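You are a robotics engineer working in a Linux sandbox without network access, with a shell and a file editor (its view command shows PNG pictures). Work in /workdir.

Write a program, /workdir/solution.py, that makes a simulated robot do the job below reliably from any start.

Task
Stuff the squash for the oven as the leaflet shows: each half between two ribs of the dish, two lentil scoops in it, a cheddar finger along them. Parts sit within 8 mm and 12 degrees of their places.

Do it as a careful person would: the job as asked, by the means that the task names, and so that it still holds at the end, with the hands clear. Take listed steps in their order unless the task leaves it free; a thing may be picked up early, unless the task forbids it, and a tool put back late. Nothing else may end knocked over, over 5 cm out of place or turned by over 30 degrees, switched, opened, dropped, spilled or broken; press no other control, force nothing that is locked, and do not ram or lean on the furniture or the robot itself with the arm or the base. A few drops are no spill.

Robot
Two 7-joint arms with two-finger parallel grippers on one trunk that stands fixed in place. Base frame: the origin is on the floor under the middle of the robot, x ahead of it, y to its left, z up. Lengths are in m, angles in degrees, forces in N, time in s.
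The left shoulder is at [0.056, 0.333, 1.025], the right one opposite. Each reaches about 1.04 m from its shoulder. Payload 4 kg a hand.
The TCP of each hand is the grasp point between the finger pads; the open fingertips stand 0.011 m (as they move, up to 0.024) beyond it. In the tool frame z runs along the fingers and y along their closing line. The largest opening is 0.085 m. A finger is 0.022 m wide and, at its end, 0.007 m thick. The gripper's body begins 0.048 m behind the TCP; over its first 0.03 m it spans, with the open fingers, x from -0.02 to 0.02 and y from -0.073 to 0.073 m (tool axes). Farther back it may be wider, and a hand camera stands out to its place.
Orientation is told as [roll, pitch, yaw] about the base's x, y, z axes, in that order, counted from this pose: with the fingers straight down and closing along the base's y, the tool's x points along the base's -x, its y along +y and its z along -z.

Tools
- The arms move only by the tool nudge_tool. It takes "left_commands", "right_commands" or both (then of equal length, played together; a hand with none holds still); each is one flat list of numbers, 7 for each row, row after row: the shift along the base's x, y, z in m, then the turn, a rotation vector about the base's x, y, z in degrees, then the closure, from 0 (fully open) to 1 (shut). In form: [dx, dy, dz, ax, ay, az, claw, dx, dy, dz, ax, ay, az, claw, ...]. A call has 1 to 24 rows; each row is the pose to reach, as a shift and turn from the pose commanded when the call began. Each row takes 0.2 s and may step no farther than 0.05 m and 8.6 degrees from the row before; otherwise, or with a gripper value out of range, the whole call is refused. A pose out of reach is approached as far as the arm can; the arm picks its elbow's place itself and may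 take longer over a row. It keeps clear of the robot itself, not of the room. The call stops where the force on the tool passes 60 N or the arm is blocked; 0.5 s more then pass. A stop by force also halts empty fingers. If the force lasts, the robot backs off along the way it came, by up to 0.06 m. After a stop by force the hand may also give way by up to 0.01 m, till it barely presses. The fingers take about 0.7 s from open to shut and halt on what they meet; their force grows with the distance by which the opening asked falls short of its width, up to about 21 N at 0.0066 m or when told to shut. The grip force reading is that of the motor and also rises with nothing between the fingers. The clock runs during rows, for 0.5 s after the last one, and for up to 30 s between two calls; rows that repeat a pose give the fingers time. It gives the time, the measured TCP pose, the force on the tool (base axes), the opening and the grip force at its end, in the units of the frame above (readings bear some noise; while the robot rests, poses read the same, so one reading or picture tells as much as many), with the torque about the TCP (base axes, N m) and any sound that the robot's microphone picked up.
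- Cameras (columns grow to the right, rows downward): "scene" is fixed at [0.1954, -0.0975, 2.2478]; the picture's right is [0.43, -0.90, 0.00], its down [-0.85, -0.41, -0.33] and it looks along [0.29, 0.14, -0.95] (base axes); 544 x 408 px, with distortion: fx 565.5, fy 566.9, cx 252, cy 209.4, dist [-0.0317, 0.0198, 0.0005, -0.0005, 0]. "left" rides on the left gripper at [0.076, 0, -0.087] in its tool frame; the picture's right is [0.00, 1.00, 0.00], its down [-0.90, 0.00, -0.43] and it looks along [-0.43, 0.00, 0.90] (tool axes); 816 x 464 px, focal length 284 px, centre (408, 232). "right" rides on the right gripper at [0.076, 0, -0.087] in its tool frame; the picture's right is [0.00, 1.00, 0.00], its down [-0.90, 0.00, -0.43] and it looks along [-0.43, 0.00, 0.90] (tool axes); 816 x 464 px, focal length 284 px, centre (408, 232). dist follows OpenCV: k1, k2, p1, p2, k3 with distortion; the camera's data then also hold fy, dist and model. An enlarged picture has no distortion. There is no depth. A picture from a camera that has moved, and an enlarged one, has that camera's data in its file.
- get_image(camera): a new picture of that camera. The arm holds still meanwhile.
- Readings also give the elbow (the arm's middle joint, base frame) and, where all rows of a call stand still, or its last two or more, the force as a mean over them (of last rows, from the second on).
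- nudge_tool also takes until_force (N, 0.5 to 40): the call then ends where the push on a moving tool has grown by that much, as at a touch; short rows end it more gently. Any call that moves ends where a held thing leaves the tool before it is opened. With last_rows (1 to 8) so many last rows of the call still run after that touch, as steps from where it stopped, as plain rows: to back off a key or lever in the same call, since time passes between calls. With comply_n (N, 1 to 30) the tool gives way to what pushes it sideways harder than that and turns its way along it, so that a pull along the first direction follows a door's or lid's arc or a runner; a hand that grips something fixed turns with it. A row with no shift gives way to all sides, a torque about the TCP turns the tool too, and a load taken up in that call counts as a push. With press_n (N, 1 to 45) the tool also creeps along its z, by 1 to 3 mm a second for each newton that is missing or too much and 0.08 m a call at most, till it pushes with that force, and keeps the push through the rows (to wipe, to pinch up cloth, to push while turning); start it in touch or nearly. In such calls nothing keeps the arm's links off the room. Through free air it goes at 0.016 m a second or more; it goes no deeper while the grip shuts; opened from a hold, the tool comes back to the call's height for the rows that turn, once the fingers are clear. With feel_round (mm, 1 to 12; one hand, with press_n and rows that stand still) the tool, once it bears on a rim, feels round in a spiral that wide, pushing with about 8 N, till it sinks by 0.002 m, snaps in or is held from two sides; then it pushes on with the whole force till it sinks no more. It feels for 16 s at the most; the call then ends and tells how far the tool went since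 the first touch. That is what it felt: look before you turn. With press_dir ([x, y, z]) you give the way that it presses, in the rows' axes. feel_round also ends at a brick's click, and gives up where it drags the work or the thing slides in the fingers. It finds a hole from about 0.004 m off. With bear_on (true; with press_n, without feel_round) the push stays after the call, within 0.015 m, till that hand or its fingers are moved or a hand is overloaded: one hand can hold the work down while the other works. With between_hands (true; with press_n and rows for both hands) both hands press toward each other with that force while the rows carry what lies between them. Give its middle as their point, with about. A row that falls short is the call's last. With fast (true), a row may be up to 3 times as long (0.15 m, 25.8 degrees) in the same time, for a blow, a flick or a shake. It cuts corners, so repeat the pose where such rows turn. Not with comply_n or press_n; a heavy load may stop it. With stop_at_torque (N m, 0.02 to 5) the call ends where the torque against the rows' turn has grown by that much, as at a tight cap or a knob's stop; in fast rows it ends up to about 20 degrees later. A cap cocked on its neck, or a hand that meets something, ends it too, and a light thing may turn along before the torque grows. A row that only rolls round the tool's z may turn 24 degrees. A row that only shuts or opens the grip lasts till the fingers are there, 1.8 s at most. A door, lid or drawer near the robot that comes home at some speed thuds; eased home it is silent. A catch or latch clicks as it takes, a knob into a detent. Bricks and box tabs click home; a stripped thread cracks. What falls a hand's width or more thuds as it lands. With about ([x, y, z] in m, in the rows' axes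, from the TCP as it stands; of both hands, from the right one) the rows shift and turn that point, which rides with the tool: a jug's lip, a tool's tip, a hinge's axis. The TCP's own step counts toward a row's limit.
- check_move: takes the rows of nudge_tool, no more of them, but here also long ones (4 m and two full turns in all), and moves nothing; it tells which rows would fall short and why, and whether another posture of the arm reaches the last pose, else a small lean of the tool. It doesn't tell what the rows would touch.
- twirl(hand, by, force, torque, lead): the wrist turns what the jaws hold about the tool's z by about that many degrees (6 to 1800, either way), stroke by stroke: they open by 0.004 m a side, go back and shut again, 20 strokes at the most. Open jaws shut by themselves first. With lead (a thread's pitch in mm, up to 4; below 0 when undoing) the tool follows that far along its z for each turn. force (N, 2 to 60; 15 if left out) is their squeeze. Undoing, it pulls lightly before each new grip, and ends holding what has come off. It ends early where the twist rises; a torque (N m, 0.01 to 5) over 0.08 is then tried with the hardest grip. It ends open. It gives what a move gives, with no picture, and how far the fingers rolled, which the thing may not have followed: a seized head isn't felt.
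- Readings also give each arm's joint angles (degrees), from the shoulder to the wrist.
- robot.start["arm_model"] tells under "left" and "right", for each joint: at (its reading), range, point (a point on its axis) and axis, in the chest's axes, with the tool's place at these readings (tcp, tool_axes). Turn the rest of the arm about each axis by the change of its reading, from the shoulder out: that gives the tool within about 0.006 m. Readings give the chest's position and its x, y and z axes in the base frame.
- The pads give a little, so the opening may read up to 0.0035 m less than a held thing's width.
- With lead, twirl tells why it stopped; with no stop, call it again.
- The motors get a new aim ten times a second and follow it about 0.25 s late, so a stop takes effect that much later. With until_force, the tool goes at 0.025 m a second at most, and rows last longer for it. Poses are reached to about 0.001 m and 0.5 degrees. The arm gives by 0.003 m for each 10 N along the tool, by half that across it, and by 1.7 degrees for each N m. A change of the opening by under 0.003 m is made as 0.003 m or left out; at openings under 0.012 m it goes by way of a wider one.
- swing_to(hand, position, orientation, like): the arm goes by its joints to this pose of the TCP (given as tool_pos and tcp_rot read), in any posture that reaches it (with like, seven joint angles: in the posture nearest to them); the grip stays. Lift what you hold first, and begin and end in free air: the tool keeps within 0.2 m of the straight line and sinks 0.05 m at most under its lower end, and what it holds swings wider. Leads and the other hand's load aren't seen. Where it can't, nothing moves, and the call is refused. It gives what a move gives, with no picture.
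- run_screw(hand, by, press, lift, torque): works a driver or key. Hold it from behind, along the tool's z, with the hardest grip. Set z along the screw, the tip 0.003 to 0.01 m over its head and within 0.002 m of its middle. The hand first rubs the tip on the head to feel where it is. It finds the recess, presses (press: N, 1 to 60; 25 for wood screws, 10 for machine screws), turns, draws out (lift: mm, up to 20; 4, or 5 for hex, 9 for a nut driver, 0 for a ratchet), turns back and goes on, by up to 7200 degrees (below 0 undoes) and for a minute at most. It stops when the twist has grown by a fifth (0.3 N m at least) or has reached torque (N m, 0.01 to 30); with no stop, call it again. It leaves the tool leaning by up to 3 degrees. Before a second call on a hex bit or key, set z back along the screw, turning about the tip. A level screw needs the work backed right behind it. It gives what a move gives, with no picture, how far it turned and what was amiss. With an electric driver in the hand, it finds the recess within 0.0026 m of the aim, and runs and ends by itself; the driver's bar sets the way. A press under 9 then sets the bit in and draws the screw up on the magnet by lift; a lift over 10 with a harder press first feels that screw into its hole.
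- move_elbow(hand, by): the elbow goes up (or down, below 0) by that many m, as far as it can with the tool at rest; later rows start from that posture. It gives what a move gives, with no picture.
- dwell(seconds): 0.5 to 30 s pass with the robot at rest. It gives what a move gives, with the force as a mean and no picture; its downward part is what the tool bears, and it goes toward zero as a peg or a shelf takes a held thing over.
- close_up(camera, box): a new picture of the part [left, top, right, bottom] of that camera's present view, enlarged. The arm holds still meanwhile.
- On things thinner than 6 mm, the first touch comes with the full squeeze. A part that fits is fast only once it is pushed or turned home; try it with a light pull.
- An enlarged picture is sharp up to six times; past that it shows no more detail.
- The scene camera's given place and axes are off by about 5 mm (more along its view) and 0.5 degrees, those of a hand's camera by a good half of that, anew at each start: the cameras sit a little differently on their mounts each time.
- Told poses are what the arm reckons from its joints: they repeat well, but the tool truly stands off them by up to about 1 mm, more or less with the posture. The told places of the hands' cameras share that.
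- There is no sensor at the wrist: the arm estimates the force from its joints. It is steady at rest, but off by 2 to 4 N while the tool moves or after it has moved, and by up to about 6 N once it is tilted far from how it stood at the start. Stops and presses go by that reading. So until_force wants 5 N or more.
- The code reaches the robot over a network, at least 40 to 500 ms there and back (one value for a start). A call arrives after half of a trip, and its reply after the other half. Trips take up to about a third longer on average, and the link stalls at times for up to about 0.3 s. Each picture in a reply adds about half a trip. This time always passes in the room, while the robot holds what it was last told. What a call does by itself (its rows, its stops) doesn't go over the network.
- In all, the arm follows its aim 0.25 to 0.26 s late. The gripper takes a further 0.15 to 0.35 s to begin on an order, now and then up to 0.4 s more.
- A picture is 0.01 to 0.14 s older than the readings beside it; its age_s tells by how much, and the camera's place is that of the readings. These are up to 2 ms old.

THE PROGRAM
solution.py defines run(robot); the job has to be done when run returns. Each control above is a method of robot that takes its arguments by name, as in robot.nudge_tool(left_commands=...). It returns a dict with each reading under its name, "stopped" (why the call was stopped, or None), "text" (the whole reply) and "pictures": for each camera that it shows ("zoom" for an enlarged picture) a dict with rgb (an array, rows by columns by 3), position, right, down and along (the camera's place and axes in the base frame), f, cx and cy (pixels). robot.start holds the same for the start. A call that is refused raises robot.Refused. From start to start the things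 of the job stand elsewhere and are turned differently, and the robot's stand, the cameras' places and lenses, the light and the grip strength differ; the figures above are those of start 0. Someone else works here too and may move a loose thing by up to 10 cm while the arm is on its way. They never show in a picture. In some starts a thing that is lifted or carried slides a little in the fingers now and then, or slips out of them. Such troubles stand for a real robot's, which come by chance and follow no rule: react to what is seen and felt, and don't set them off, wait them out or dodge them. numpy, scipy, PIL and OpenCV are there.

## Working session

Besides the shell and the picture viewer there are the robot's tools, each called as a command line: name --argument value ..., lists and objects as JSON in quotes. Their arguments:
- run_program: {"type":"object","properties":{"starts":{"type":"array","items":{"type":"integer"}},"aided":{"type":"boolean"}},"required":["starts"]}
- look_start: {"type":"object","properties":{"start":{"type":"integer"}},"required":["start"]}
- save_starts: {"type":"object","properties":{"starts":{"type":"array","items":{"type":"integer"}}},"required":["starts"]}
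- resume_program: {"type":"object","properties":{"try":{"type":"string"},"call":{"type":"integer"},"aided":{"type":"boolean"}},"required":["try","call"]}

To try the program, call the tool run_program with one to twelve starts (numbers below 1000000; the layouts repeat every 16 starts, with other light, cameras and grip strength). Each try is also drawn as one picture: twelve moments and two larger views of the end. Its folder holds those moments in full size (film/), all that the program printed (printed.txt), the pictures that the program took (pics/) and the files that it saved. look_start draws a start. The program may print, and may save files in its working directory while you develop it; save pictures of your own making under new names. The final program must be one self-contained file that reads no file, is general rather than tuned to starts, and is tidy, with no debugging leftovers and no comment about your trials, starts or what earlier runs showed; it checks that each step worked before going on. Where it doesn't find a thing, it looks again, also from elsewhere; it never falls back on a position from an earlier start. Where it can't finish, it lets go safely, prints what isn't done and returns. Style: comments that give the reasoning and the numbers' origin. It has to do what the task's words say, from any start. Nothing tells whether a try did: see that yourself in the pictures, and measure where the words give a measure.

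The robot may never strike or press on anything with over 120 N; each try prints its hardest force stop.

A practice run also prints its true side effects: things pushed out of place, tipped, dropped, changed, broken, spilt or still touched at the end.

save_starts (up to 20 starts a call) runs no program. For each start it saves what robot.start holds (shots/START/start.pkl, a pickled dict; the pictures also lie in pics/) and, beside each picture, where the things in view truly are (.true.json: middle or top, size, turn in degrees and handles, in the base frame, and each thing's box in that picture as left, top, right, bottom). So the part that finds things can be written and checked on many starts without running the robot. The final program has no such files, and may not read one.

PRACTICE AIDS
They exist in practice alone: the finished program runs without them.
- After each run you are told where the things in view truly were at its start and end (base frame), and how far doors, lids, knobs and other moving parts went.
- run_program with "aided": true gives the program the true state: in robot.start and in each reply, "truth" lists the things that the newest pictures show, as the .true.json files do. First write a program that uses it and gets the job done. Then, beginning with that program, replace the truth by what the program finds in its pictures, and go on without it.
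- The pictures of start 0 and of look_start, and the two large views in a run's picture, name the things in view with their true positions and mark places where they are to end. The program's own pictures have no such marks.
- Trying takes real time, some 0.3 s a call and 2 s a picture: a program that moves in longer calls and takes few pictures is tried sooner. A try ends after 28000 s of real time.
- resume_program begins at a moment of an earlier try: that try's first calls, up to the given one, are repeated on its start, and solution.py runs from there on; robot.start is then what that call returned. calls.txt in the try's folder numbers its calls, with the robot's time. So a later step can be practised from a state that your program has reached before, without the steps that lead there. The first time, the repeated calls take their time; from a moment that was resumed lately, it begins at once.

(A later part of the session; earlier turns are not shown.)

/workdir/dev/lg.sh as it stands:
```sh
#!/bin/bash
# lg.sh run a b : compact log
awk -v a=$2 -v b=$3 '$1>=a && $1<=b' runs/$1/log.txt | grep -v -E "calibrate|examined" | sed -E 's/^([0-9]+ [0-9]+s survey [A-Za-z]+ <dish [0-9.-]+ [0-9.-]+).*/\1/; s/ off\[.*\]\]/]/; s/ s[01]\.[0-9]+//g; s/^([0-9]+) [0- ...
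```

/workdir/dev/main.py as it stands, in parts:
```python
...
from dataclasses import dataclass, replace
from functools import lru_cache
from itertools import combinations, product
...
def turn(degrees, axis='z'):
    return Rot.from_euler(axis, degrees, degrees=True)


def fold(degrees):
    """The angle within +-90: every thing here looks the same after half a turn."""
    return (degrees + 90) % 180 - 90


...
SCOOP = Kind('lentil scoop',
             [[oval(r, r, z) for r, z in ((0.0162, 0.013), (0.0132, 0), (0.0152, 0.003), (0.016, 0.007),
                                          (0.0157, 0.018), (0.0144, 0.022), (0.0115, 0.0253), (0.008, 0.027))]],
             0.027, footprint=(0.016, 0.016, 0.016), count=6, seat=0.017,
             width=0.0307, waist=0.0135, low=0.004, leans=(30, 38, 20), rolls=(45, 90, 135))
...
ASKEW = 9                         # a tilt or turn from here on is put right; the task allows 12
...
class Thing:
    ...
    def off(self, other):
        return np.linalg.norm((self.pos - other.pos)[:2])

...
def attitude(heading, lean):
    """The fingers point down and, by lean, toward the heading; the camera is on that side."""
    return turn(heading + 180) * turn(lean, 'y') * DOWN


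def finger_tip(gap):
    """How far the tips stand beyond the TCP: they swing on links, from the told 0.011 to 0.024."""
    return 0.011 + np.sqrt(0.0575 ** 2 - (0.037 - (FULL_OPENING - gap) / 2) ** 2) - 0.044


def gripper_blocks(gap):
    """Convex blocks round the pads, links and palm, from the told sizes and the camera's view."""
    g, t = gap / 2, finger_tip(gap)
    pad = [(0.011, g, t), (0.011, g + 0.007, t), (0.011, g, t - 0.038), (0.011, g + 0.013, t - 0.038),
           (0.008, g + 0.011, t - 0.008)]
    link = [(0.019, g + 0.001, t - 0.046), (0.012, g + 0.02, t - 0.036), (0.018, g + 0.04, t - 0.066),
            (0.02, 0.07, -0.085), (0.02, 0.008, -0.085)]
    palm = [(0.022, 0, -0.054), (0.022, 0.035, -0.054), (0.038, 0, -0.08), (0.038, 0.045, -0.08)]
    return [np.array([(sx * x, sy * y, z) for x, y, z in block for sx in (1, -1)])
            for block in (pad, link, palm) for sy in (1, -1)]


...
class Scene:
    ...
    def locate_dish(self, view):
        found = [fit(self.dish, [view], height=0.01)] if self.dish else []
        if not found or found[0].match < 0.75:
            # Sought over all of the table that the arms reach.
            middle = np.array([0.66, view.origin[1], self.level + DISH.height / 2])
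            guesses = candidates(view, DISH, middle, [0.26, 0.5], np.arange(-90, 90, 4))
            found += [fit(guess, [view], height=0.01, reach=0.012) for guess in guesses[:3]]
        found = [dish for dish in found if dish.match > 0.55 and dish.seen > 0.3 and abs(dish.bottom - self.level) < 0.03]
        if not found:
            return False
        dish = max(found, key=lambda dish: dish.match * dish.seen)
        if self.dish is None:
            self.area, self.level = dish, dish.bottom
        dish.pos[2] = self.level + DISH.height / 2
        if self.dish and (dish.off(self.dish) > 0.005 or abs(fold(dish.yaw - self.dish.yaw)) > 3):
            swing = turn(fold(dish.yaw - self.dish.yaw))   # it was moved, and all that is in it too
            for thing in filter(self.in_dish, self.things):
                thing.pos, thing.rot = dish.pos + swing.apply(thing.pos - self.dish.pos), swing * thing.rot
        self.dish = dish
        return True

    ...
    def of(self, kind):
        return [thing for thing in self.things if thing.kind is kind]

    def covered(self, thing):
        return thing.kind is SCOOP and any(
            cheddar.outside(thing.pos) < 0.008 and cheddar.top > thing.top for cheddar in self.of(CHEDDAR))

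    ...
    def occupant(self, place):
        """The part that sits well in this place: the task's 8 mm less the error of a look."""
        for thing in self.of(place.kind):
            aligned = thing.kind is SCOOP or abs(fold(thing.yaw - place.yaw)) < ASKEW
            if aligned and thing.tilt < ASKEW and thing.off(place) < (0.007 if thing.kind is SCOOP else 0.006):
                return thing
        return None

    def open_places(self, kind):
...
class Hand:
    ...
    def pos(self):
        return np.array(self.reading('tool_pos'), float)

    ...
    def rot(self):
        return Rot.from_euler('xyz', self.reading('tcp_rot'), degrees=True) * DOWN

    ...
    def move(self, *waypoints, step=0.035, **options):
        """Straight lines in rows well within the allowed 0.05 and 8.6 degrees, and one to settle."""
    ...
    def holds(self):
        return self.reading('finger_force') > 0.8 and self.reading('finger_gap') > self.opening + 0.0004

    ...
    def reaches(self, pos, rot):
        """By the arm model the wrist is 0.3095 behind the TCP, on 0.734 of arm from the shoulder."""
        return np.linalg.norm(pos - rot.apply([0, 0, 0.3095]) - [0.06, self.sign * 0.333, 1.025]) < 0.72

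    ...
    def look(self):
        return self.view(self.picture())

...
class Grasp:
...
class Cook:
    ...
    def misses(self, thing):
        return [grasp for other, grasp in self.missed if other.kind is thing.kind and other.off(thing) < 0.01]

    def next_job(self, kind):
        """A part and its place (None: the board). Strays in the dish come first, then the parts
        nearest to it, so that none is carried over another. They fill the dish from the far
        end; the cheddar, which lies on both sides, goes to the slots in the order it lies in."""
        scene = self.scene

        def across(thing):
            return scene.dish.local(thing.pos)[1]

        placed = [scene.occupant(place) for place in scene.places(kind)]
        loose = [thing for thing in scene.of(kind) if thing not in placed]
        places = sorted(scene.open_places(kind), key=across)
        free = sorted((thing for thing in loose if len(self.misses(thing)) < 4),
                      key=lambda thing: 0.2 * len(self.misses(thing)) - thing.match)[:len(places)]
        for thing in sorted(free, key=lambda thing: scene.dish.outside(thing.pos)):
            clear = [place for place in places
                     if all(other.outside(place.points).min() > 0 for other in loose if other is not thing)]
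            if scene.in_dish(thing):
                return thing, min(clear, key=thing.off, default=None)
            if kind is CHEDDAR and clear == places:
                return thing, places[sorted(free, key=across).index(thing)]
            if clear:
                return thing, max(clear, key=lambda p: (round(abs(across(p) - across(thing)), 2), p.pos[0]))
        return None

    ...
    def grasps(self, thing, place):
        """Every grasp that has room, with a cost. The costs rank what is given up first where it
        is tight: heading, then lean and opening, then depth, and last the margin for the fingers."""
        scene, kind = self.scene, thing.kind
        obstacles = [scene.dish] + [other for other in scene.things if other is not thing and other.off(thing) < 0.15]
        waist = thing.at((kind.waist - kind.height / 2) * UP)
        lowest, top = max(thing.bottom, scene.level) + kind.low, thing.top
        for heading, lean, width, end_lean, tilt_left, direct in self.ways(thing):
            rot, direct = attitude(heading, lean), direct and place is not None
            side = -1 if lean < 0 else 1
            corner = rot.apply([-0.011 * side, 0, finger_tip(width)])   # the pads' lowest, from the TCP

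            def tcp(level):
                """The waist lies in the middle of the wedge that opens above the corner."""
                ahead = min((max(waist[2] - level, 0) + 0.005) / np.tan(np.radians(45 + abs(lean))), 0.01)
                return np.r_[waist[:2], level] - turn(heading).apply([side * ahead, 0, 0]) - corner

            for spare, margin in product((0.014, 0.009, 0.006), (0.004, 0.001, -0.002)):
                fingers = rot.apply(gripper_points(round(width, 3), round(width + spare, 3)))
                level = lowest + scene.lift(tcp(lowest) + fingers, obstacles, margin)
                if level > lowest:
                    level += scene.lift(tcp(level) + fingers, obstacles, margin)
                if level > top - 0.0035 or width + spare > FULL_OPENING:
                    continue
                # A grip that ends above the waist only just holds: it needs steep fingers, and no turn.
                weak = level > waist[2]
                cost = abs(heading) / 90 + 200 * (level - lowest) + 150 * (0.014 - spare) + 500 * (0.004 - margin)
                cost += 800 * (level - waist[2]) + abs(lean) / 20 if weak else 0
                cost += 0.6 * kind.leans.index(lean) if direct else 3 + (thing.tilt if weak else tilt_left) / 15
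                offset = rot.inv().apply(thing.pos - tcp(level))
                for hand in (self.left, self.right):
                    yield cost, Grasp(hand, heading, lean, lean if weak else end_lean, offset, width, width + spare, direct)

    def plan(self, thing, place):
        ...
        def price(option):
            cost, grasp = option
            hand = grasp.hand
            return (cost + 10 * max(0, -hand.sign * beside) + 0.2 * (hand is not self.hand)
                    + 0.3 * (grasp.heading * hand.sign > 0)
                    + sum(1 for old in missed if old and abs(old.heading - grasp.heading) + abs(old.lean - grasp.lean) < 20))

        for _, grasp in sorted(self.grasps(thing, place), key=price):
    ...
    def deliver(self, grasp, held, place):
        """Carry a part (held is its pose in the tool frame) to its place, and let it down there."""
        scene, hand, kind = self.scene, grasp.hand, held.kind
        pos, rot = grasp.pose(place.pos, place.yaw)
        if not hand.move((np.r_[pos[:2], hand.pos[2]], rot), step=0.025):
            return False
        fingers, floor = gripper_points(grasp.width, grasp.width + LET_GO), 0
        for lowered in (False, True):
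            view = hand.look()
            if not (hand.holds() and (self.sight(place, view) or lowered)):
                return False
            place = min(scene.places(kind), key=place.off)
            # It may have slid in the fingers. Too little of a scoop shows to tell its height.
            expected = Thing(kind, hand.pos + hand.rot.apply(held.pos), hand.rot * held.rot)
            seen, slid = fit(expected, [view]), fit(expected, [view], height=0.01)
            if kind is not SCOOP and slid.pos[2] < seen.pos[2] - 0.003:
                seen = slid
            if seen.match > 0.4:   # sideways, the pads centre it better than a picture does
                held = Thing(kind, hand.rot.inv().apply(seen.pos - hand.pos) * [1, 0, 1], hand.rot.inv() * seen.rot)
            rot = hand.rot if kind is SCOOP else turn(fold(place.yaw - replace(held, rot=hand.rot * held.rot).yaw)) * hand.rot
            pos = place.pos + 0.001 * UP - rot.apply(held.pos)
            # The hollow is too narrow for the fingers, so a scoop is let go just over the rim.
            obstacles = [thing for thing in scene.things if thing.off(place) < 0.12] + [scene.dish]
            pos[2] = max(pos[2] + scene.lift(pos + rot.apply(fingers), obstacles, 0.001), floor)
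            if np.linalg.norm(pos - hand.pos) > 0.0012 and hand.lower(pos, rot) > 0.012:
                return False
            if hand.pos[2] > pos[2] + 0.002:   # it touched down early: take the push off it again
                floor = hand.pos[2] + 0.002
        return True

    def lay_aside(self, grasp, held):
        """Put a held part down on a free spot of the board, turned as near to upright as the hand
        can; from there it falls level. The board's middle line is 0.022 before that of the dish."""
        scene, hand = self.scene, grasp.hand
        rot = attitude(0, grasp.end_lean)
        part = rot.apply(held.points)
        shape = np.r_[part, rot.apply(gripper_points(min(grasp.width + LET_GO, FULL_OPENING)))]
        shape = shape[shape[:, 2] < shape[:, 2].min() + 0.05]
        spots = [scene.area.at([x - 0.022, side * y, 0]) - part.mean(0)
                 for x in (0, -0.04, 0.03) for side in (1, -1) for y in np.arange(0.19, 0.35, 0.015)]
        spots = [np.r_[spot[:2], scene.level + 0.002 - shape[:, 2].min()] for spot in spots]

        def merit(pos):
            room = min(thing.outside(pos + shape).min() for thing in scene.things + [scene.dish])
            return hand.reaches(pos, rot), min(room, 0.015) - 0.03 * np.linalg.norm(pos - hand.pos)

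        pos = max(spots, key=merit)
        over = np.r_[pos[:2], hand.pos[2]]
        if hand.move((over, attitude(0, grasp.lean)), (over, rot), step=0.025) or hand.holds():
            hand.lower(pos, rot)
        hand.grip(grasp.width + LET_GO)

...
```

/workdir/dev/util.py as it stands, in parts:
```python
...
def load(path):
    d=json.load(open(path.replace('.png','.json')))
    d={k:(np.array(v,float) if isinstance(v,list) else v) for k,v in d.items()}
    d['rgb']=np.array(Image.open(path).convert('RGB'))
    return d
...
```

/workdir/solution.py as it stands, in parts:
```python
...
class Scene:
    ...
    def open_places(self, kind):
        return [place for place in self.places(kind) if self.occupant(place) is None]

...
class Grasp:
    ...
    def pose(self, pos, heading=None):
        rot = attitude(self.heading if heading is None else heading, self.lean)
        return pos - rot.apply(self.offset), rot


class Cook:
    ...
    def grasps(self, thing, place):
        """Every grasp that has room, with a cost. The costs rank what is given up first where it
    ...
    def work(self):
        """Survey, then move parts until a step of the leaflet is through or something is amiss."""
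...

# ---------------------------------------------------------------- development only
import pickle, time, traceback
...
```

```bash
cd /workdir && python - <<'E'
s=open('dev/main.py').read()
def rep(a,b):
    global s
    assert s.count(a)==1,(s.count(a),a)
    s=s.replace(a,b)

rep('''        """The part that sits well in this place: the task's 8 mm less the error of a look."""
        for thing in self.of(place.kind):
            aligned = thing.kind is SCOOP or abs(fold(thing.yaw - place.yaw)) < ASKEW
            if aligned and thing.tilt < ASKEW and thing.off(place) < (0.007 if thing.kind is SCOOP else 0.006):
                return thing
        return None
''','''        """The part that sits well in this place: the task's 8 mm less the error of a look. A scoop
        passed this check before it was covered; a later look's error must not undo that."""
        for thing in self.of(place.kind):
            aligned = thing.kind is SCOOP or abs(fold(thing.yaw - place.yaw)) < ASKEW
            limit = 0.006 if thing.kind is not SCOOP else 0.010 if self.covered(thing) else 0.007
            if aligned and thing.tilt < ASKEW and thing.off(place) < limit:
                return thing
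        return None
''')
rep('''        free = sorted((thing for thing in loose if len(self.misses(thing)) < 4),
''','''        free = sorted((thing for thing in loose if len(self.misses(thing)) < 4 and not scene.covered(thing)),
''')
rep('''def gripper_blocks(gap):''','''def grip_point(waist, level, heading, lean, gap):
    """The TCP that puts the lowest corner of the leaning pads at this level, and the waist
    of a thing in the middle of the wedge that opens above that corner."""
    side = -1 if lean < 0 else 1
    corner = attitude(heading, lean).apply([-0.011 * side, 0, finger_tip(gap)])
    ahead = min((max(waist[2] - level, 0) + 0.005) / np.tan(np.radians(45 + abs(lean))), 0.01)
    return np.r_[waist[:2], level] - turn(heading).apply([side * ahead, 0, 0]) - corner


def gripper_blocks(gap):''')
rep('''            side = -1 if lean < 0 else 1
            corner = rot.apply([-0.011 * side, 0, finger_tip(width)])   # the pads' lowest, from the TCP

            def tcp(level):
                """The waist lies in the middle of the wedge that opens above the corner."""
                ahead = min((max(waist[2] - level, 0) + 0.005) / np.tan(np.radians(45 + abs(lean))), 0.01)
                return np.r_[waist[:2], level] - turn(heading).apply([side * ahead, 0, 0]) - corner

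            for spare''','''            tcp = partial(grip_point, waist, heading=heading, lean=lean, gap=width)
            for spare''')
rep("from functools import lru_cache","from functools import lru_cache, partial")
rep('''        rot = attitude(0, grasp.end_lean)
        part = rot.apply(held.points)''','''        carry, rot = attitude(0, grasp.lean), attitude(0, grasp.end_lean)
        part = rot.apply(held.points)''')
rep('''            return hand.reaches(pos, rot), min(room, 0.015) - 0.03 * np.linalg.norm(pos - hand.pos)
''','''            reached = hand.reaches(pos, rot), hand.reaches(np.r_[pos[:2], hand.pos[2]], carry)
            return reached, min(room, 0.015) - 0.03 * np.linalg.norm(pos - hand.pos)
''')
rep("hand.move((over, attitude(0, grasp.lean)), (over, rot), step=0.025)","hand.move((over, carry), (over, rot), step=0.025)")
open('dev/main.py','w').write(s)
E
awk 'length>120{print FILENAME":"NR": "length}' dev/main.py; cat dev/pl.py; python -m pyflakes dev/main.py 2>&1 | head
```

```text
dev/main.py:401: 122
dev/main.py:827: 124
dev/main.py:838: 125
dev/main.py:925: 126
"""plan() on a scene taken from the truth of a recorded picture: pl.py run call"""
import sys,time; sys.path.insert(0,'/workdir/dev')
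from rp import *
o=pickle.load(open('/workdir/runs/%s/out.pkl'%sys.argv[1],'rb')); n=int(sys.argv[2])
f=[f for f in views('/workdir/runs/%s/out.pkl'%sys.argv[1]) if f['n']<=n][-1]
c=Cook(FakeRobot(o[0])); T=truths(f); sc=c.scene; sc.dish=sc.area=next(t for t in T if t.kind is DISH); sc.things=[t for t in T if t.kind is not DISH]
for t in sc.things:
    if t.tt>9: t.rot=turn(float(sys.argv[3]) if len(sys.argv)>3 else t.yaw)*turn(t.tt,'x')
for t in sc.things:
    t0=time.time(); g=c.plan(t,sc.places(t.kind)[1])
    if g:
        pos,rot=g.pose(t.pos); low=(pos+rot.apply(gripper_points(g.width)))[:,2].min()
        print(t.kind.name,t.pos.round(3),t.tt,g.hand.side,round(g.heading),g.lean,round(g.end_lean),round(g.width,4),round(g.opening,4),g.direct,(g.offset*1000).round(1),'low %.1f'%(1000*(low-t.pos[2])),'%.1fs'%(time.time()-t0))
    else: print(t.kind.name,t.pos.round(3),None)
python3.13: No module named pyflakes
```

```bash
cd /workdir && python - <<'E'
s=open('dev/main.py').read()
def rep(a,b):
    global s
    assert s.count(a)==1,(s.count(a),a)
    s=s.replace(a,b)
rep('''            reached = hand.reaches(pos, rot), hand.reaches(np.r_[pos[:2], hand.pos[2]], carry)
            return reached, min(room, 0.015) - 0.03 * np.linalg.norm(pos - hand.pos)
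''','''            return hand.reaches(pos, rot), min(room, 0.015) - 0.03 * np.linalg.norm(pos - hand.pos)
''')
rep('''        if hand.move((over, carry), (over, rot), step=0.025) or hand.holds():
''','''        # It is turned only over the spot if the arm can do that, so that a slip ends on the board.
        if hand.move((over, carry if hand.reaches(over, carry) else rot), (over, rot), step=0.025) or hand.holds():
''')
rep('''        found = [dish for dish in found if dish.match > 0.55 and dish.seen > 0.3 and abs(dish.bottom - self.level) < 0.03]
''','''        found = [dish for dish in found
                 if dish.match > 0.55 and dish.seen > 0.3 and abs(dish.bottom - self.level) < 0.03]
''')
rep('''                offset = rot.inv().apply(thing.pos - tcp(level))
                for hand in (self.left, self.right):
                    yield cost, Grasp(hand, heading, lean, lean if weak else end_lean, offset, width, width + spare, direct)
''','''                offset, let_go_lean = rot.inv().apply(thing.pos - tcp(level)), lean if weak else end_lean
                for hand in (self.left, self.right):
                    yield cost, Grasp(hand, heading, lean, let_go_lean, offset, width, width + spare, direct)
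''')
rep('''            hand = grasp.hand
            return (cost + 10 * max(0, -hand.sign * beside) + 0.2 * (hand is not self.hand)
                    + 0.3 * (grasp.heading * hand.sign > 0)
                    + sum(1 for old in missed if old and abs(old.heading - grasp.heading) + abs(old.lean - grasp.lean) < 20))
''','''            hand = grasp.hand
            failures = sum(abs(old.heading - grasp.heading) + abs(old.lean - grasp.lean) < 20 for old in missed if old)
            return (cost + failures + 10 * max(0, -hand.sign * beside) + 0.2 * (hand is not self.hand)
                    + 0.3 * (grasp.heading * hand.sign > 0))
''')
rep('''            rot = hand.rot if kind is SCOOP else turn(fold(place.yaw - replace(held, rot=hand.rot * held.rot).yaw)) * hand.rot
''','''            skew = 0 if kind is SCOOP else fold(place.yaw - replace(held, rot=hand.rot * held.rot).yaw)
            rot = turn(skew) * hand.rot
''')
open('dev/main.py','w').write(s)
E
awk 'length>120{print FILENAME":"NR": "length}' dev/main.py; python dev/pl.py 021_start51 20; cat dev/main.py dev/log.py dev/stress.py > solution.py
```

```text
squash half [0.612 0.355 0.775] 0 left 0 30 30 0.056 0.07 True [-5.3 -0.  19.7] low -3.0 0.1s
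lentil scoop [ 0.647 -0.195  0.773] 0 right 0 30 30 0.0307 0.0447 True [-3.3 -0.  17.7] low -9.0 0.7s
lentil scoop [ 0.572 -0.195  0.773] 0 right 0 30 30 0.0307 0.0447 True [-3.3 -0.  17.7] low -9.0 0.7s
cheddar finger [0.485 0.319 0.765] 0 left -94 10 10 0.0283 0.0423 True [-4.3 -0.  21.2] low -3.8 0.2s
squash half [0.612 0.272 0.775] 0 left 0 30 30 0.056 0.07 True [-5.3 -0.  19.7] low -3.0 0.0s
lentil scoop [ 0.647 -0.265  0.773] 0 right 0 30 30 0.0307 0.0447 True [-3.3 -0.  17.7] low -9.0 0.7s
lentil scoop [ 0.572 -0.265  0.773] 0 right 0 30 30 0.0307 0.0447 True [-3.3 -0.  17.7] low -9.0 0.8s
cheddar finger [0.49  0.22  0.765] 0 left 52 10 10 0.0283 0.0423 True [-4.3 -0.  21.2] low -3.8 0.1s
squash half [0.612 0.189 0.775] 0 left 0 30 30 0.056 0.07 True [-5.3 -0.  19.7] low -3.0 0.0s
lentil scoop [ 0.647 -0.335  0.773] 0 right 0 30 30 0.0307 0.0447 True [-3.3 -0.  17.7] low -9.0 0.6s
lentil scoop [ 0.561 -0.326  0.773] 0 right 0 30 30 0.0307 0.0447 True [-3.3 -0.  17.7] low -9.0 0.5s
cheddar finger [ 0.5   -0.278  0.765] 0 right 77 10 10 0.0283 0.0423 True [-4.3  0.  21.2] low -3.8 0.1s
```

run_program --starts '[54,55,56,57,58,59]' --aided true

```text
start 54: the program ran to its end; ended at 583 s after 330 calls; force stops 0; side effects: none; picture: runs/023_start54/film.png
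truly, at the start (base frame, m): hollow squash half middle [0.712, 0.305, 0.775], turned -90.0 degrees; lentil stuffing scoop middle [0.747, -0.245, 0.773], turned -90.0 degrees; lentil stuffing scoop middle [0.672, -0.245, 0.773], turned -90.0 degrees; cheddar finger middle [0.589, 0.263, 0.765], turned 38.0 degrees; hollow squash half middle [0.712, 0.222, 0.775], turned -90.0 degrees; lentil stuffing scoop middle [0.747, -0.315, 0.773], turned -90.0 degrees; lentil stuffing scoop middle [0.672, -0.315, 0.773], turned -90.0 degrees; cheddar finger middle [0.602, 0.16, 0.765], turned 0.0 degrees; hollow squash half middle [0.712, 0.139, 0.775], turned -90.0 degrees; lentil stuffing scoop middle [0.747, -0.385, 0.773], turned -90.0 degrees; lentil stuffing scoop middle [0.672, -0.385, 0.773], turned -90.0 degrees; cheddar finger middle [0.597, -0.297, 0.765], turned -86.0 degrees; walnut carving board middle [0.672, -0.05, 0.755], turned -90.0 degrees; ribbed oven dish middle [0.694, -0.05, 0.773], turned -90.0 degrees
truly, at the end (base frame, m): hollow squash half middle [0.703, 0.068, 0.794], turned -92.0 degrees; lentil stuffing scoop middle [0.747, -0.245, 0.773], turned -90.0 degrees; lentil stuffing scoop middle [0.672, -0.245, 0.773], turned -90.0 degrees; cheddar finger middle [0.589, 0.263, 0.765], turned 38.0 degrees; hollow squash half middle [0.693, -0.05, 0.78], turned -90.0 degrees; lentil stuffing scoop middle [0.747, -0.315, 0.773], turned -90.0 degrees; lentil stuffing scoop middle [0.672, -0.315, 0.773], turned -90.0 degrees; cheddar finger middle [0.602, 0.16, 0.765], turned 0.0 degrees; hollow squash half middle [0.693, -0.133, 0.78], turned -91.0 degrees; lentil stuffing scoop middle [0.747, -0.385, 0.773], turned -90.0 degrees; lentil stuffing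 scoop middle [0.672, -0.385, 0.773], turned -90.0 degrees; cheddar finger middle [0.597, -0.297, 0.765], turned -86.0 degrees; cream side plate middle [0.727, 0.507, 0.76], turned 13.0 degrees
Not in place: 1 x squash half, 6 x lentil scoop, 3 x cheddar finger
calls 330 troubles 8 drops 2 max tilt 47

start 55: the program ran to its end; ended at 1172 s after 615 calls; force stops 0; side effects: none; picture: runs/023_start55/film.png
truly, at the start (base frame, m): hollow squash half middle [0.612, 0.355, 0.775], turned -90.0 degrees; lentil stuffing scoop middle [0.647, -0.195, 0.773], turned -90.0 degrees; lentil stuffing scoop middle [0.572, -0.195, 0.773], turned -90.0 degrees; cheddar finger middle [0.502, 0.325, 0.765], turned 0.0 degrees; hollow squash half middle [0.612, 0.272, 0.775], turned -90.0 degrees; lentil stuffing scoop middle [0.647, -0.265, 0.773], turned -90.0 degrees; lentil stuffing scoop middle [0.558, -0.277, 0.773], turned 60.0 degrees; cheddar finger middle [0.502, 0.21, 0.765], turned 0.0 degrees; hollow squash half middle [0.612, 0.189, 0.775], turned -90.0 degrees; lentil stuffing scoop middle [0.66, -0.32, 0.773], turned 106.0 degrees; lentil stuffing scoop middle [0.572, -0.335, 0.773], turned -90.0 degrees; cheddar finger middle [0.502, -0.265, 0.765], turned 0.0 degrees; ribbed oven dish middle [0.594, 0.0, 0.773], turned -90.0 degrees; walnut carving board middle [0.572, 0.0, 0.755], turned -90.0 degrees; squash leaflet middle [0.859, -0.172, 0.883], turned -91.0 degrees; dinner fork middle [0.805, 0.167, 0.772], turned 19.0 degrees
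truly, at the end (base frame, m): hollow squash half middle [0.593, -0.001, 0.78], turned -90.0 degrees; lentil stuffing scoop middle [0.605, -0.083, 0.79], turned -44.0 degrees; lentil stuffing scoop middle [0.609, 0.0, 0.79], turned 157.0 degrees; cheddar finger middle [0.594, 0.082, 0.809], turned 90.0 degrees; hollow squash half middle [0.592, -0.083, 0.78], turned -90.0 degrees; lentil stuffing scoop middle [0.611, 0.08, 0.79], turned -92.0 degrees; lentil stuffing scoop middle [0.574, 0.083, 0.79], turned 60.0 degrees; cheddar finger middle [0.594, 0.0, 0.809], turned 90.0 degrees; hollow squash half middle [0.592, 0.082, 0.78], turned -90.0 degrees; lentil stuffing scoop middle [0.576, -0.001, 0.79], turned 104.0 degrees; lentil stuffing scoop middle [0.573, -0.083, 0.79], turned -90.0 degrees; cheddar finger middle [0.593, -0.083, 0.809], turned -90.0 degrees; cream side plate middle [0.708, 0.535, 0.76], turned -7.0 degrees
All three halves are stuffed.
calls 615 troubles 13 drops 7 max tilt 0

start 56: the program ran to its end; ended at 1366 s after 809 calls; force stops 0; side effects: none; picture: runs/023_start56/film.png
truly, at the start (base frame, m): hollow squash half middle [0.662, 0.405, 0.775], turned -90.0 degrees; lentil stuffing scoop middle [0.697, -0.145, 0.773], turned -90.0 degrees; lentil stuffing scoop middle [0.622, -0.145, 0.773], turned -90.0 degrees; cheddar finger middle [0.537, 0.359, 0.765], turned 56.0 degrees; hollow squash half middle [0.662, 0.322, 0.775], turned -90.0 degrees; lentil stuffing scoop middle [0.684, -0.215, 0.773], turned -159.0 degrees; lentil stuffing scoop middle [0.622, -0.215, 0.773], turned -90.0 degrees; cheddar finger middle [0.552, 0.26, 0.765], turned 0.0 degrees; hollow squash half middle [0.662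, 0.239, 0.775], turned -90.0 degrees; lentil stuffing scoop middle [0.697, -0.285, 0.773], turned -90.0 degrees; lentil stuffing scoop middle [0.622, -0.285, 0.773], turned -90.0 degrees; cheddar finger middle [0.552, -0.215, 0.765], turned 0.0 degrees; ribbed oven dish middle [0.644, 0.05, 0.773], turned -90.0 degrees; walnut carving board middle [0.622, 0.05, 0.755], turned -90.0 degrees
truly, at the end (base frame, m): hollow squash half middle [0.643, 0.049, 0.78], turned -91.0 degrees; lentil stuffing scoop middle [0.66, -0.032, 0.79], turned 167.0 degrees; lentil stuffing scoop middle [0.661, 0.135, 0.79], turned -89.0 degrees; cheddar finger middle [0.645, 0.135, 0.809], turned 90.0 degrees; hollow squash half middle [0.643, 0.134, 0.78], turned -89.0 degrees; lentil stuffing scoop middle [0.661, 0.049, 0.79], turned -163.0 degrees; lentil stuffing scoop middle [0.625, 0.135, 0.79], turned -90.0 degrees; cheddar finger middle [0.645, 0.049, 0.809], turned 90.0 degrees; hollow squash half middle [0.643, -0.032, 0.78], turned -90.0 degrees; lentil stuffing scoop middle [0.625, 0.05, 0.79], turned -90.0 degrees; lentil stuffing scoop middle [0.625, -0.032, 0.79], turned -90.0 degrees; cheddar finger middle [0.644, -0.033, 0.809], turned -90.0 degrees; cream side plate middle [0.649, 0.607, 0.76], turned -22.0 degrees
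All three halves are stuffed.
calls 809 troubles 19 drops 7 max tilt 0

start 57: the program ran to its end; ended at 851 s after 499 calls; force stops 0; side effects: none; picture: runs/023_start57/film.png
truly, at the start (base frame, m): hollow squash half middle [0.662, 0.405, 0.775], turned -90.0 degrees; lentil stuffing scoop middle [0.689, -0.152, 0.773], turned 116.0 degrees; lentil stuffing scoop middle [0.633, -0.157, 0.773], turned -67.0 degrees; cheddar finger middle [0.552, 0.375, 0.765], turned 0.0 degrees; hollow squash half middle [0.662, 0.322, 0.775], turned -90.0 degrees; lentil stuffing scoop middle [0.697, -0.215, 0.773], turned -90.0 degrees; lentil stuffing scoop middle [0.635, -0.21, 0.773], turned -7.0 degrees; cheddar finger middle [0.566, 0.244, 0.765], turned -10.0 degrees; hollow squash half middle [0.662, 0.239, 0.775], turned -90.0 degrees; lentil stuffing scoop middle [0.697, -0.285, 0.773], turned -90.0 degrees; lentil stuffing scoop middle [0.622, -0.285, 0.773], turned -90.0 degrees; cheddar finger middle [0.552, -0.215, 0.765], turned 0.0 degrees; walnut carving board middle [0.622, 0.05, 0.755], turned -90.0 degrees; ribbed oven dish middle [0.644, 0.05, 0.773], turned -90.0 degrees; squash leaflet middle [0.886, -0.144, 0.883], turned -91.0 degrees; dinner fork middle [0.855, 0.217, 0.772], turned 19.0 degrees
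truly, at the end (base frame, m): hollow squash half middle [0.643, 0.132, 0.78], turned -90.0 degrees; lentil stuffing scoop middle [0.661, 0.133, 0.79], turned 115.0 degrees; lentil stuffing scoop middle [0.624, 0.133, 0.79], turned -109.0 degrees; cheddar finger middle [0.643, 0.132, 0.809], turned -90.0 degrees; hollow squash half middle [0.644, -0.033, 0.78], turned -90.0 degrees; lentil stuffing scoop middle [0.624, 0.048, 0.79], turned -91.0 degrees; lentil stuffing scoop middle [0.66, 0.046, 0.79], turned -11.0 degrees; cheddar finger middle [0.643, 0.046, 0.809], turned 88.0 degrees; hollow squash half middle [0.643, 0.047, 0.78], turned -91.0 degrees; lentil stuffing scoop middle [0.667, -0.034, 0.79], turned -156.0 degrees; lentil stuffing scoop middle [0.626, -0.033, 0.79], turned -91.0 degrees; cheddar finger middle [0.645, -0.033, 0.809], turned -91.0 degrees; cream side plate middle [0.651, 0.631, 0.76], turned 16.0 degrees
All three halves are stuffed.
calls 499 troubles 9 drops 6 max tilt 180

start 58: the program ran to its end; ended at 1080 s after 582 calls; force stops 0; side effects: none; picture: runs/023_start58/film.png
truly, at the start (base frame, m): hollow squash half middle [0.712, 0.405, 0.775], turned -90.0 degrees; lentil stuffing scoop middle [0.747, -0.145, 0.773], turned -90.0 degrees; lentil stuffing scoop middle [0.672, -0.145, 0.773], turned -90.0 degrees; cheddar finger middle [0.602, 0.375, 0.765], turned 0.0 degrees; hollow squash half middle [0.712, 0.322, 0.775], turned -90.0 degrees; lentil stuffing scoop middle [0.747, -0.215, 0.773], turned -90.0 degrees; lentil stuffing scoop middle [0.672, -0.215, 0.773], turned -90.0 degrees; cheddar finger middle [0.602, 0.26, 0.765], turned 0.0 degrees; hollow squash half middle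 [0.712, 0.239, 0.775], turned -90.0 degrees; lentil stuffing scoop middle [0.734, -0.269, 0.773], turned -128.0 degrees; lentil stuffing scoop middle [0.672, -0.285, 0.773], turned -90.0 degrees; cheddar finger middle [0.593, -0.217, 0.765], turned -161.0 degrees; walnut carving board middle [0.672, 0.05, 0.755], turned -90.0 degrees; ribbed oven dish middle [0.694, 0.05, 0.773], turned -90.0 degrees
truly, at the end (base frame, m): hollow squash half middle [0.694, 0.053, 0.78], turned -90.0 degrees; lentil stuffing scoop middle [0.712, -0.035, 0.79], turned 111.0 degrees; lentil stuffing scoop middle [0.713, 0.132, 0.79], turned 167.0 degrees; cheddar finger middle [0.694, 0.132, 0.809], turned 91.0 degrees; hollow squash half middle [0.693, -0.034, 0.78], turned -89.0 degrees; lentil stuffing scoop middle [0.675, 0.132, 0.79], turned -131.0 degrees; lentil stuffing scoop middle [0.711, 0.053, 0.79], turned 9.0 degrees; cheddar finger middle [0.695, 0.053, 0.809], turned 90.0 degrees; hollow squash half middle [0.693, 0.132, 0.78], turned -89.0 degrees; lentil stuffing scoop middle [0.675, 0.052, 0.79], turned -132.0 degrees; lentil stuffing scoop middle [0.675, -0.034, 0.79], turned -57.0 degrees; cheddar finger middle [0.694, -0.035, 0.809], turned -89.0 degrees; cream side plate middle [0.754, 0.612, 0.76], turned -7.0 degrees
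All three halves are stuffed.
calls 582 troubles 13 drops 7 max tilt 0

start 59: the program ran to its end; ended at 968 s after 537 calls; force stops 0; side effects: sq scoop00 on the floor; picture: runs/023_start59/film.png
truly, at the start (base frame, m): hollow squash half middle [0.612, 0.255, 0.775], turned -90.0 degrees; lentil stuffing scoop middle [0.647, -0.295, 0.773], turned -90.0 degrees; lentil stuffing scoop middle [0.555, -0.308, 0.773], turned 147.0 degrees; cheddar finger middle [0.502, 0.225, 0.765], turned 0.0 degrees; hollow squash half middle [0.612, 0.172, 0.775], turned -90.0 degrees; lentil stuffing scoop middle [0.647, -0.365, 0.773], turned -90.0 degrees; lentil stuffing scoop middle [0.572, -0.365, 0.773], turned -90.0 degrees; cheddar finger middle [0.502, 0.11, 0.765], turned 0.0 degrees; hollow squash half middle [0.612, 0.089, 0.775], turned -90.0 degrees; lentil stuffing scoop middle [0.647, -0.435, 0.773], turned -90.0 degrees; lentil stuffing scoop middle [0.567, -0.45, 0.773], turned 6.0 degrees; cheddar finger middle [0.502, -0.365, 0.765], turned 0.0 degrees; squash leaflet middle [0.835, -0.285, 0.883], turned -88.0 degrees; ribbed oven dish middle [0.594, -0.1, 0.773], turned -90.0 degrees; walnut carving board middle [0.572, -0.1, 0.755], turned -90.0 degrees
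truly, at the end (base frame, m): hollow squash half middle [0.593, -0.015, 0.78], turned -92.0 degrees; lentil stuffing scoop middle [0.365, -0.061, 0.015], turned 72.0 degrees; lentil stuffing scoop middle [0.61, -0.016, 0.79], turned 144.0 degrees; cheddar finger middle [0.502, 0.225, 0.765], turned 0.0 degrees; hollow squash half middle [0.593, -0.103, 0.78], turned -89.0 degrees; lentil stuffing scoop middle [0.575, -0.015, 0.79], turned -93.0 degrees; lentil stuffing scoop middle [0.61, -0.183, 0.79], turned 165.0 degrees; cheddar finger middle [0.502, 0.11, 0.765], turned 0.0 degrees; hollow squash half middle [0.594, -0.182, 0.78], turned -90.0 degrees; lentil stuffing scoop middle [0.609, -0.102, 0.79], turned -89.0 degrees; lentil stuffing scoop middle [0.574, -0.103, 0.79], turned 10.0 degrees; cheddar finger middle [0.502, -0.365, 0.765], turned 0.0 degrees; cream side plate middle [0.731, 0.457, 0.76], turned 6.0 degrees
Not in place: 1 x lentil scoop, 3 x cheddar finger
calls 537 troubles 12 drops 7 max tilt 88
```

```bash
cd /workdir && echo 54; dev/lg.sh 023_start54 55 340 130 | grep -v -E "done$|survey"; echo 57; grep -n "TILT" runs/023_start57/log.txt | cut -c1-60 | head; echo 59; dev/lg.sh 023_start59 100 540 130 | grep -v -E "done$|survey|^[0-9]+ grip" | grep -v -E "inspect .* t0 m(1.00|0.9)" | grep -v "h0 l30>30 w30.7 o45 direct"
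```

```text
54
58 inspect <half 711.7 304.5 775.6 y-0.2 t0 m1.00 err -0.3 -0.5 0.6 -0.2>
58 plan [left h-0 l-10>-10 w56.0 o70 ASIDE]
65 grip 0.056 0.0533 0.056 11.1
66 stopped left None 2.7 0.2 -0.4 [1.0, 0.3, 21.3] [2.5, 75.2, -88.6, 1.1, 87.5, 114.7, -3.6]
68 stopped left None 0.5 -0.1 -0.7 [-7.9, -75.7, 0.0] [2.9, 73.7, -99.5, 1.5, 99.2, 115.3, -4.1]
72 LAID [705.7, 229.2, 796.3]
79 SWING
91 inspect <half 702.6 228.9 775.7 y0.3 t0 m1.00 err -0.4 -0.1 0.7 0.3>
91 plan [left h0 l30>30 w56.0 o70 direct]
95 grip 0.056 0.0533 0.056 11
97 FAKE 0.056 6 9
97 stopped left FAKE DROP 1 -0.3 1.1 [-0.1, -0.2, 0.3] [43.2, 49.2, 20.2, 80.5, 2.4, 26.6, -35.2]
97 NODELIVER
119 inspect <half 695.6 45.5 783.7 y0.3 t14 m0.98 err 0.6 0.5 -0.3 0.3 TILT15>
119 plan [left h0 l55>55 w56.0 o70 ASIDE]
125 grip 0.056 0.0533 0.0564 15.1
127 FAKE 0.0564 2 7
127 stopped left FAKE DROP -0.4 -1.3 0.7 [0.3, -0.3, -0.3] [43.3, 48.5, 29.6, 114.0, -10.1, -28.2, -21.6]
128 LAID [694.2, 166.8, 849.4]
146 inspect <half 700.4 114.3 775.7 y-0.7 t0 m1.00 err -0.6 -0.7 0.7 0.3>
146 plan [left h-1 l30>30 w56.0 o70 direct]
150 grip 0.056 0.0533 0.056 15.2
152 stopped left stopped in row 4 (left hand): the held thing left the tool;  1.6 -0.7 0.3 [-1.6, -19.7, 0.0] [44.8, 48.0, 27.0, 8
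152 NODELIVER
174 inspect <half 699.1 70.0 793.1 y-1.1 t46 m0.81 err 0.1 2.0 -0.9 1.9 TILT48>
174 plan [left h-1 l0>1 w56.0 o70 ASIDE]
187 NOGRIP 0.056 0.07 0.0705 0.1
209 inspect <half 699.4 69.9 792.7 y-1.1 t43 m0.81 err 0.4 1.9 -1.3 1.9 TILT47>
209 plan [left h-1 l20>21 w56.0 o70 ASIDE]
221 stopped left stopped in row 2 (left hand): the held thing left the tool;  -0.2 1.1 2.8 [-0.7, -0.1, -2.1] [40.3, 54.2, 27.4, 7
222 NOGRIP 0.056 0.07 0.0709 0
244 inspect <half 702.2 69.1 790.7 y-1.1 t34 m0.86 err 0.2 2.1 -2.3 0.9 TILT43>
244 plan [left h-1 l55>55 w56.0 o70 ASIDE]
257 NOGRIP 0.056 0.07 0.0699 0.1
279 inspect <half 703.1 70.0 792.7 y-1.0 t43 m0.83 err 0.1 2.0 -1.3 1.0 TILT47>
279 plan [left h-1 l0>1 w56.0 o70 ASIDE]
292 NOGRIP 0.056 0.07 0.0705 0
57
12:39 80s examined <half 654.4 85.7 786.1 y0.2 t10 m0.91 s1.
13:39 80s survey False <dish 644.3 48.3 773.4 y0.2 t0 m1.00 
14:47 89s examined <half 654.6 85.9 785.9 y-0.0 t9 m1.00 s0.
15:47 89s inspect <half 654.6 85.9 785.9 y-0.0 t9 m1.00 s0.8
18:53 104s picked <half 654.8 84.4 786.0 y0.1 t9 m1.00 s1.00
34:101 176s examined <half 647.2 146.4 785.2 y-0.0 t15 m0.97
35:101 176s survey False <dish 644.5 48.3 773.4 y0.1 t0 m1.0
36:109 186s examined <half 647.3 147.1 784.5 y0.2 t16 m0.97 
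37:109 186s inspect <half 647.3 147.1 784.5 y0.2 t16 m0.97 s
40:115 201s picked <half 647.3 147.1 784.5 y0.2 t16 m1.20 s0
59
102 FAKE 0.056 8 11
102 stopped left FAKE DROP -1.4 2 -2.3 [-0.3, 0.3, 0.8] [70.6, 54.6, 42.3, 78.8, -19.8, 34.6, -35.1]
102 NODELIVER
120 plan [left h-0 l30>30 w56.0 o70 direct]
126 FAKE 0.056 9 12
126 stopped left FAKE DROP -1.1 3.4 -1.4 [0.7, 0.1, 0.5] [74.3, 54.1, 56.0, 93.2, -47.1, 31.0, -5.1]
126 NODELIVER
148 inspect <half 595.7 -0.3 784.9 y0.6 t22 m0.95 err 0.7 -0.3 -0.1 -0.4 TILT22>
148 plan [left h1 l55>55 w56.0 o70 ASIDE]
158 LAID [595.0, 117.0, 805.8]
176 plan [left h1 l30>30 w56.0 o70 direct]
182 FAKE 0.056 5 7
182 stopped left FAKE DROP 0.6 2.9 -1 [-0.3, 0.4, 0.3] [75.7, 56.0, 59.7, 93.1, -52.5, 33.3, -1.3]
182 NODELIVER
204 FAKE 0.03 11 13
204 stopped right FAKE DROP -1 -1.2 -0.3 [-0.4, -0.5, -0.2] [71.2, 54.2, 57.0, 95.6, -54.0, 30.1, 4.5]
204 NODELIVER
226 inspect <scoop 587.6 -19.1 793.8 y18.0 t90 m0.82 err 0.6 -1.1 1.8 TILT88>
226 plan [left h-75 l55>-10 w32.4 o38 ASIDE]
236 FAKE 0.0285 18 24
236 stopped left FAKE DROP 0 1.6 -0.1 [0.5, -0.4, -0.3] [-10.7, 70.1, -82.9, 94.7, -92.3, -79.6, 95.9]
237 LAID [581.3, 105.4, 839.1]
244 SWING
275 FAKE 0.0305 11 15
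275 stopped right FAKE DROP -0.9 -1.5 1.3 [-0.5, -0.4, 0.3] [50.5, 39.6, 13.6, 99.9, -147.4, -21.3, 109.5]
275 NODELIVER
282 SWING
298 inspect <scoop 567.4 -56.1 780.1 y1.2 t95 m0.75 err 0.4 1.9 -0.9 TILT113>
298 plan [left h90 l10>55 w32.4 o46 ASIDE]
311 LAID [589.1, 120.8, 789.0]
399 SWING
415 inspect <scoop 608.4 -185.7 794.8 y88.2 t82 m0.86 err 0.4 -0.7 2.8 TILT88>
415 plan [right h0 l0>0 w32.4 o46 ASIDE]
416 stopped left None 0.8 1.4 -1.6 [0.4, -1.4, 27.5] [57.2, 73.8, 31.8, 1.8, -16.2, 94.0, -54.0]
417 SWING
431 LAID [607.9, -289.5, 805.6]
455 inspect <scoop 601.8 -289.6 775.5 y89.3 t86 m0.98 err 0.8 -0.6 0.5 TILT88>
455 plan [right h0 l-10>55 w32.4 o46 ASIDE]
467 LAID [590.5, -320.6, 788.8]
```

```bash
cd /workdir && awk '$1>=40 && $1<=58' runs/023_start54/log.txt | sed 's/> </>\n      </g' | cut -c1-140 | tail -30; python - <<'E'
import pickle
O=pickle.load(open('runs/023_start54/out.pkl','rb'))
for i in list(range(176,188))+list(range(213,223))+list(range(248,258)):
    r=O[i]
    if r['call']=='nudge_tool': print(i,r['left_tool_pos'],r['left_finger_gap'],r['left_finger_force'],r['left_wrist_force'],round(0.085*(1-r['args']['left_commands'][-1]),4),(r['stopped'] or '')[:30])
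O=pickle.load(open('runs/023_start57/out.pkl','rb'))
for i,r in enumerate(O):
    if r.get('pictures') and any(t['tilt']>170 for t in r['truth'] if 'scoop' in t['name']): print('first upside',i,[t['centre'] for t in r['truth'] if t['tilt']>170]);break
E
cat dev/show.py
```

```text
41 87s done <half 692.9 -133.2 780.7 y-0.9 t0 m1.00 s1.00 err -0.1 -0.2 0.7 0.1>
43 90s inspect <half 711.8 221.5 775.6 y-0.1 t0 m1.00 s1.00 err -0.2 -0.5 0.6 -0.1>
43 90s plan [left h-0 l30>30 w56.0 o70 direct off[-5.0, -0.0, 19.4]]
47 97s grip 0.056 0.0533 0.056 10.7
47 97s picked <half 712.6 222.1 775.5 y-0.0 t0 m1.00 s1.00 err 0.6 0.1 0.5 -0.0>
56 109s done <half 693.2 -49.8 780.6 y-0.3 t0 m1.00 s1.00 err 0.2 0.2 0.6 -0.3>
58 113s inspect <half 711.7 304.5 775.6 y-0.2 t0 m1.00 s1.00 err -0.3 -0.5 0.6 -0.2>
58 113s plan [left h-0 l-10>-10 w56.0 o70 ASIDE off[0.5, -0.0, 18.2]]
import sys; sys.path.insert(0,'/workdir/dev')
from rp import *
ims=[]
for a in sys.argv[1:]:
    run,n=a.split(':'); f=[f for f in views('/workdir/runs/%s/out.pkl'%run) if f['n']==int(n)][0]; v=f['mk']()
    m=(np.dstack([v.maps[SCOOP],v.maps[HALF],v.maps[CHEDDAR]])*(0.5+0.5*v.clear[...,None])*255).astype(np.uint8)
    im=f['pic']['rgb'].copy()
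    for t in truths(f): draw(m,v,t,(255,255,255))
    cv2.putText(im,a,(5,20),0,0.6,(255,0,255),2); ims+=[im,m]
save(mosaic(ims,2))Traceback (most recent call last):
  File "<stdin>", line 5, in <module>
KeyError: 'left_commands'
```

```bash
cd /workdir && cat dev/rp.py; cat > dev/replay.py <<'E'
"""replay.py run call : feeds the recorded replies to the run's own solution.py up to a call, leaves `cook`"""
import sys,pickle,numpy as np
def replay(run,n,src=None):
    O=pickle.load(open('/workdir/runs/%s/out.pkl'%run,'rb'))
    code=open(src or '/workdir/runs/%s/solution.py'%run).read().split('# ---------------------------------------------------------------- development only')[0]
    import types; m=types.ModuleType('sol'); sys.modules['sol']=m; exec(code,m.__dict__)
    class Stop(Exception): pass
    class R:
        start=O[0]; Refused=RuntimeError; i=0
        def __getattr__(s,k):
            def g(**kw):
                if R.i>=n: raise Stop
                R.i+=1; r=dict(O[R.i]); assert r['call']==k,(R.i,k,r['call'])
                if k=='nudge_tool':
                    key=[a for a in kw if a.endswith('commands')][0]
                    if len(r['args'][key])!=len(kw[key]) or abs(r['args'][key][-1]-kw[key][-1])>0.05: r['stopped']=r['stopped'] or 'FAKE DROP'
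                return r
            return g
    cook=m.Cook(R())
    try: cook.work()
    except Stop: pass
    return m,cook,O
E
python - <<'E'
import sys; sys.path.insert(0,'dev')
from replay import *
m,cook,O=replay('023_start54',58)
for t in cook.scene.things: print(t.kind.name,t.pos.round(4),round(t.tilt),round(t.match,2))
h=max(cook.scene.of(m.HALF),key=lambda t:t.pos[1]); p=cook.scene.open_places(m.HALF)[0]
G=sorted(cook.grasps(h,p),key=lambda o:o[0])
for c,g in G[:12]: print(round(c,2),g.hand.side,g.heading,g.lean,g.direct,g.hand.reaches(*g.pose(h.pos)),g.hand.reaches(*g.pose(p.pos,p.yaw)))
E
```

```text
"""replay helpers: build Views from an out.pkl with the program's own code"""
import sys, os, pickle; sys.path.insert(0,'/workdir/dev')
import numpy as np, cv2
from util import save, mosaic
import main as M
from main import *
class FakeRobot:
    def __init__(s, start): s.start = start
def views(path):
    o = pickle.load(open(path, 'rb')); fr = FakeRobot(o[0]); hands = {s: M.Hand(fr, s) for s in ('left', 'right')}
    out = []; done = set()
    for n, r in enumerate(o):
        if 'left_tool_pos' in r:
            for h in hands.values(): h.reply = r
        if r['call'] == 'get_image':
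            side = r['args']['camera']
            if side not in hands: continue
            h = hands[side]; pic = r['pictures'][side]
            if side not in done:
                h.picture = lambda pic=pic: pic
                if h.calibrate(): done.add(side); h.white = h.white * eval(os.environ.get('WB', '1'))
            pos, rot = h.pos, h.rot
            out.append(dict(n=n, side=side, pic=pic, mk=(lambda h=h, pic=pic, reply=h.reply: (setattr(h, 'reply', reply), h.view(pic))[1]), pos=pos, rot=rot, gap=h.reading('finger_gap'), force=h.reading('finger_force'), truth=r.get('truth')))
    return out
KEY = {'half': M.HALF, 'scoop': M.SCOOP, 'finger': M.CHEDDAR, 'dish': M.DISH}
def truths(f):
    out = []
    for t in f['truth'] or []:
        k = KEY.get(t['name'].split()[-1])
        if k is None: continue
        z = t['centre'][2]
        th = M.Thing(k, np.array([*t['centre'][:2], z]), M.turn(M.fold(t['yaw'] + 90))); th.tt = t['tilt']; out.append(th)
    return out
def draw(im, view, thing, col=(0, 255, 0), S=1):
    for cloud in thing.kind.clouds:
        uv = (view.project(thing.at(cloud)) + 0.5) * S - 0.5
        cv2.polylines(im, [cv2.convexHull(np.round(uv * 16).astype(np.int32))], True, col, 1, cv2.LINE_AA, shift=4)
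def crop(im, view, pos, r=0.07, size=400):
    c = view.project(np.asarray(pos)[None])[0]; h = max(r * view.f / view.depth(np.asarray(pos)[None])[0], 10)
    A = np.array([[size / 2 / h, 0, size / 2 - c[0] * size / 2 / h], [0, size / 2 / h, size / 2 - c[1] * size / 2 / h]])
    return cv2.warpAffine(im, A, (size, size), flags=cv2.INTER_CUBIC)
cheddar finger [0.6006 0.1601 0.7622] 0 1.0
cheddar finger [0.5879 0.2644 0.7622] 0 0.99
lentil scoop [ 0.6724 -0.3147  0.7707] 0 1.0
lentil scoop [ 0.7482 -0.3146  0.7707] 0 1.0
lentil scoop [ 0.6725 -0.3857  0.7707] 0 1.0
lentil scoop [ 0.6723 -0.2436  0.7707] 0 1.0
lentil scoop [ 0.7483 -0.2438  0.7707] 0 1.0
cheddar finger [ 0.5965 -0.2962  0.7623] 0 1.0
lentil scoop [ 0.7486 -0.3854  0.7707] 0 0.99
squash half [ 0.6929 -0.1332  0.7807] 0 1.0
squash half [ 0.6932 -0.0498  0.7806] 0 1.0
squash half [0.7117 0.3045 0.7756] 0 1.0
cheddar finger [0.6393 0.2907 0.8601] 64 0.58
3.0 left -0.24455890257755186 -10 False True False
3.0 right -0.24455890257755186 -10 False False False
3.0 left -0.24455890257755186 0 False True True
3.0 right -0.24455890257755186 0 False False False
3.75 left -0.24455890257755186 -10 False True False
3.75 right -0.24455890257755186 -10 False False False
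3.75 left -0.24455890257755186 0 False True True
3.75 right -0.24455890257755186 0 False False False
4.2 left -0.24455890257755186 -10 False True False
4.2 right -0.24455890257755186 -10 False False False
4.2 left -0.24455890257755186 0 False True True
4.2 right -0.24455890257755186 0 False False False
```

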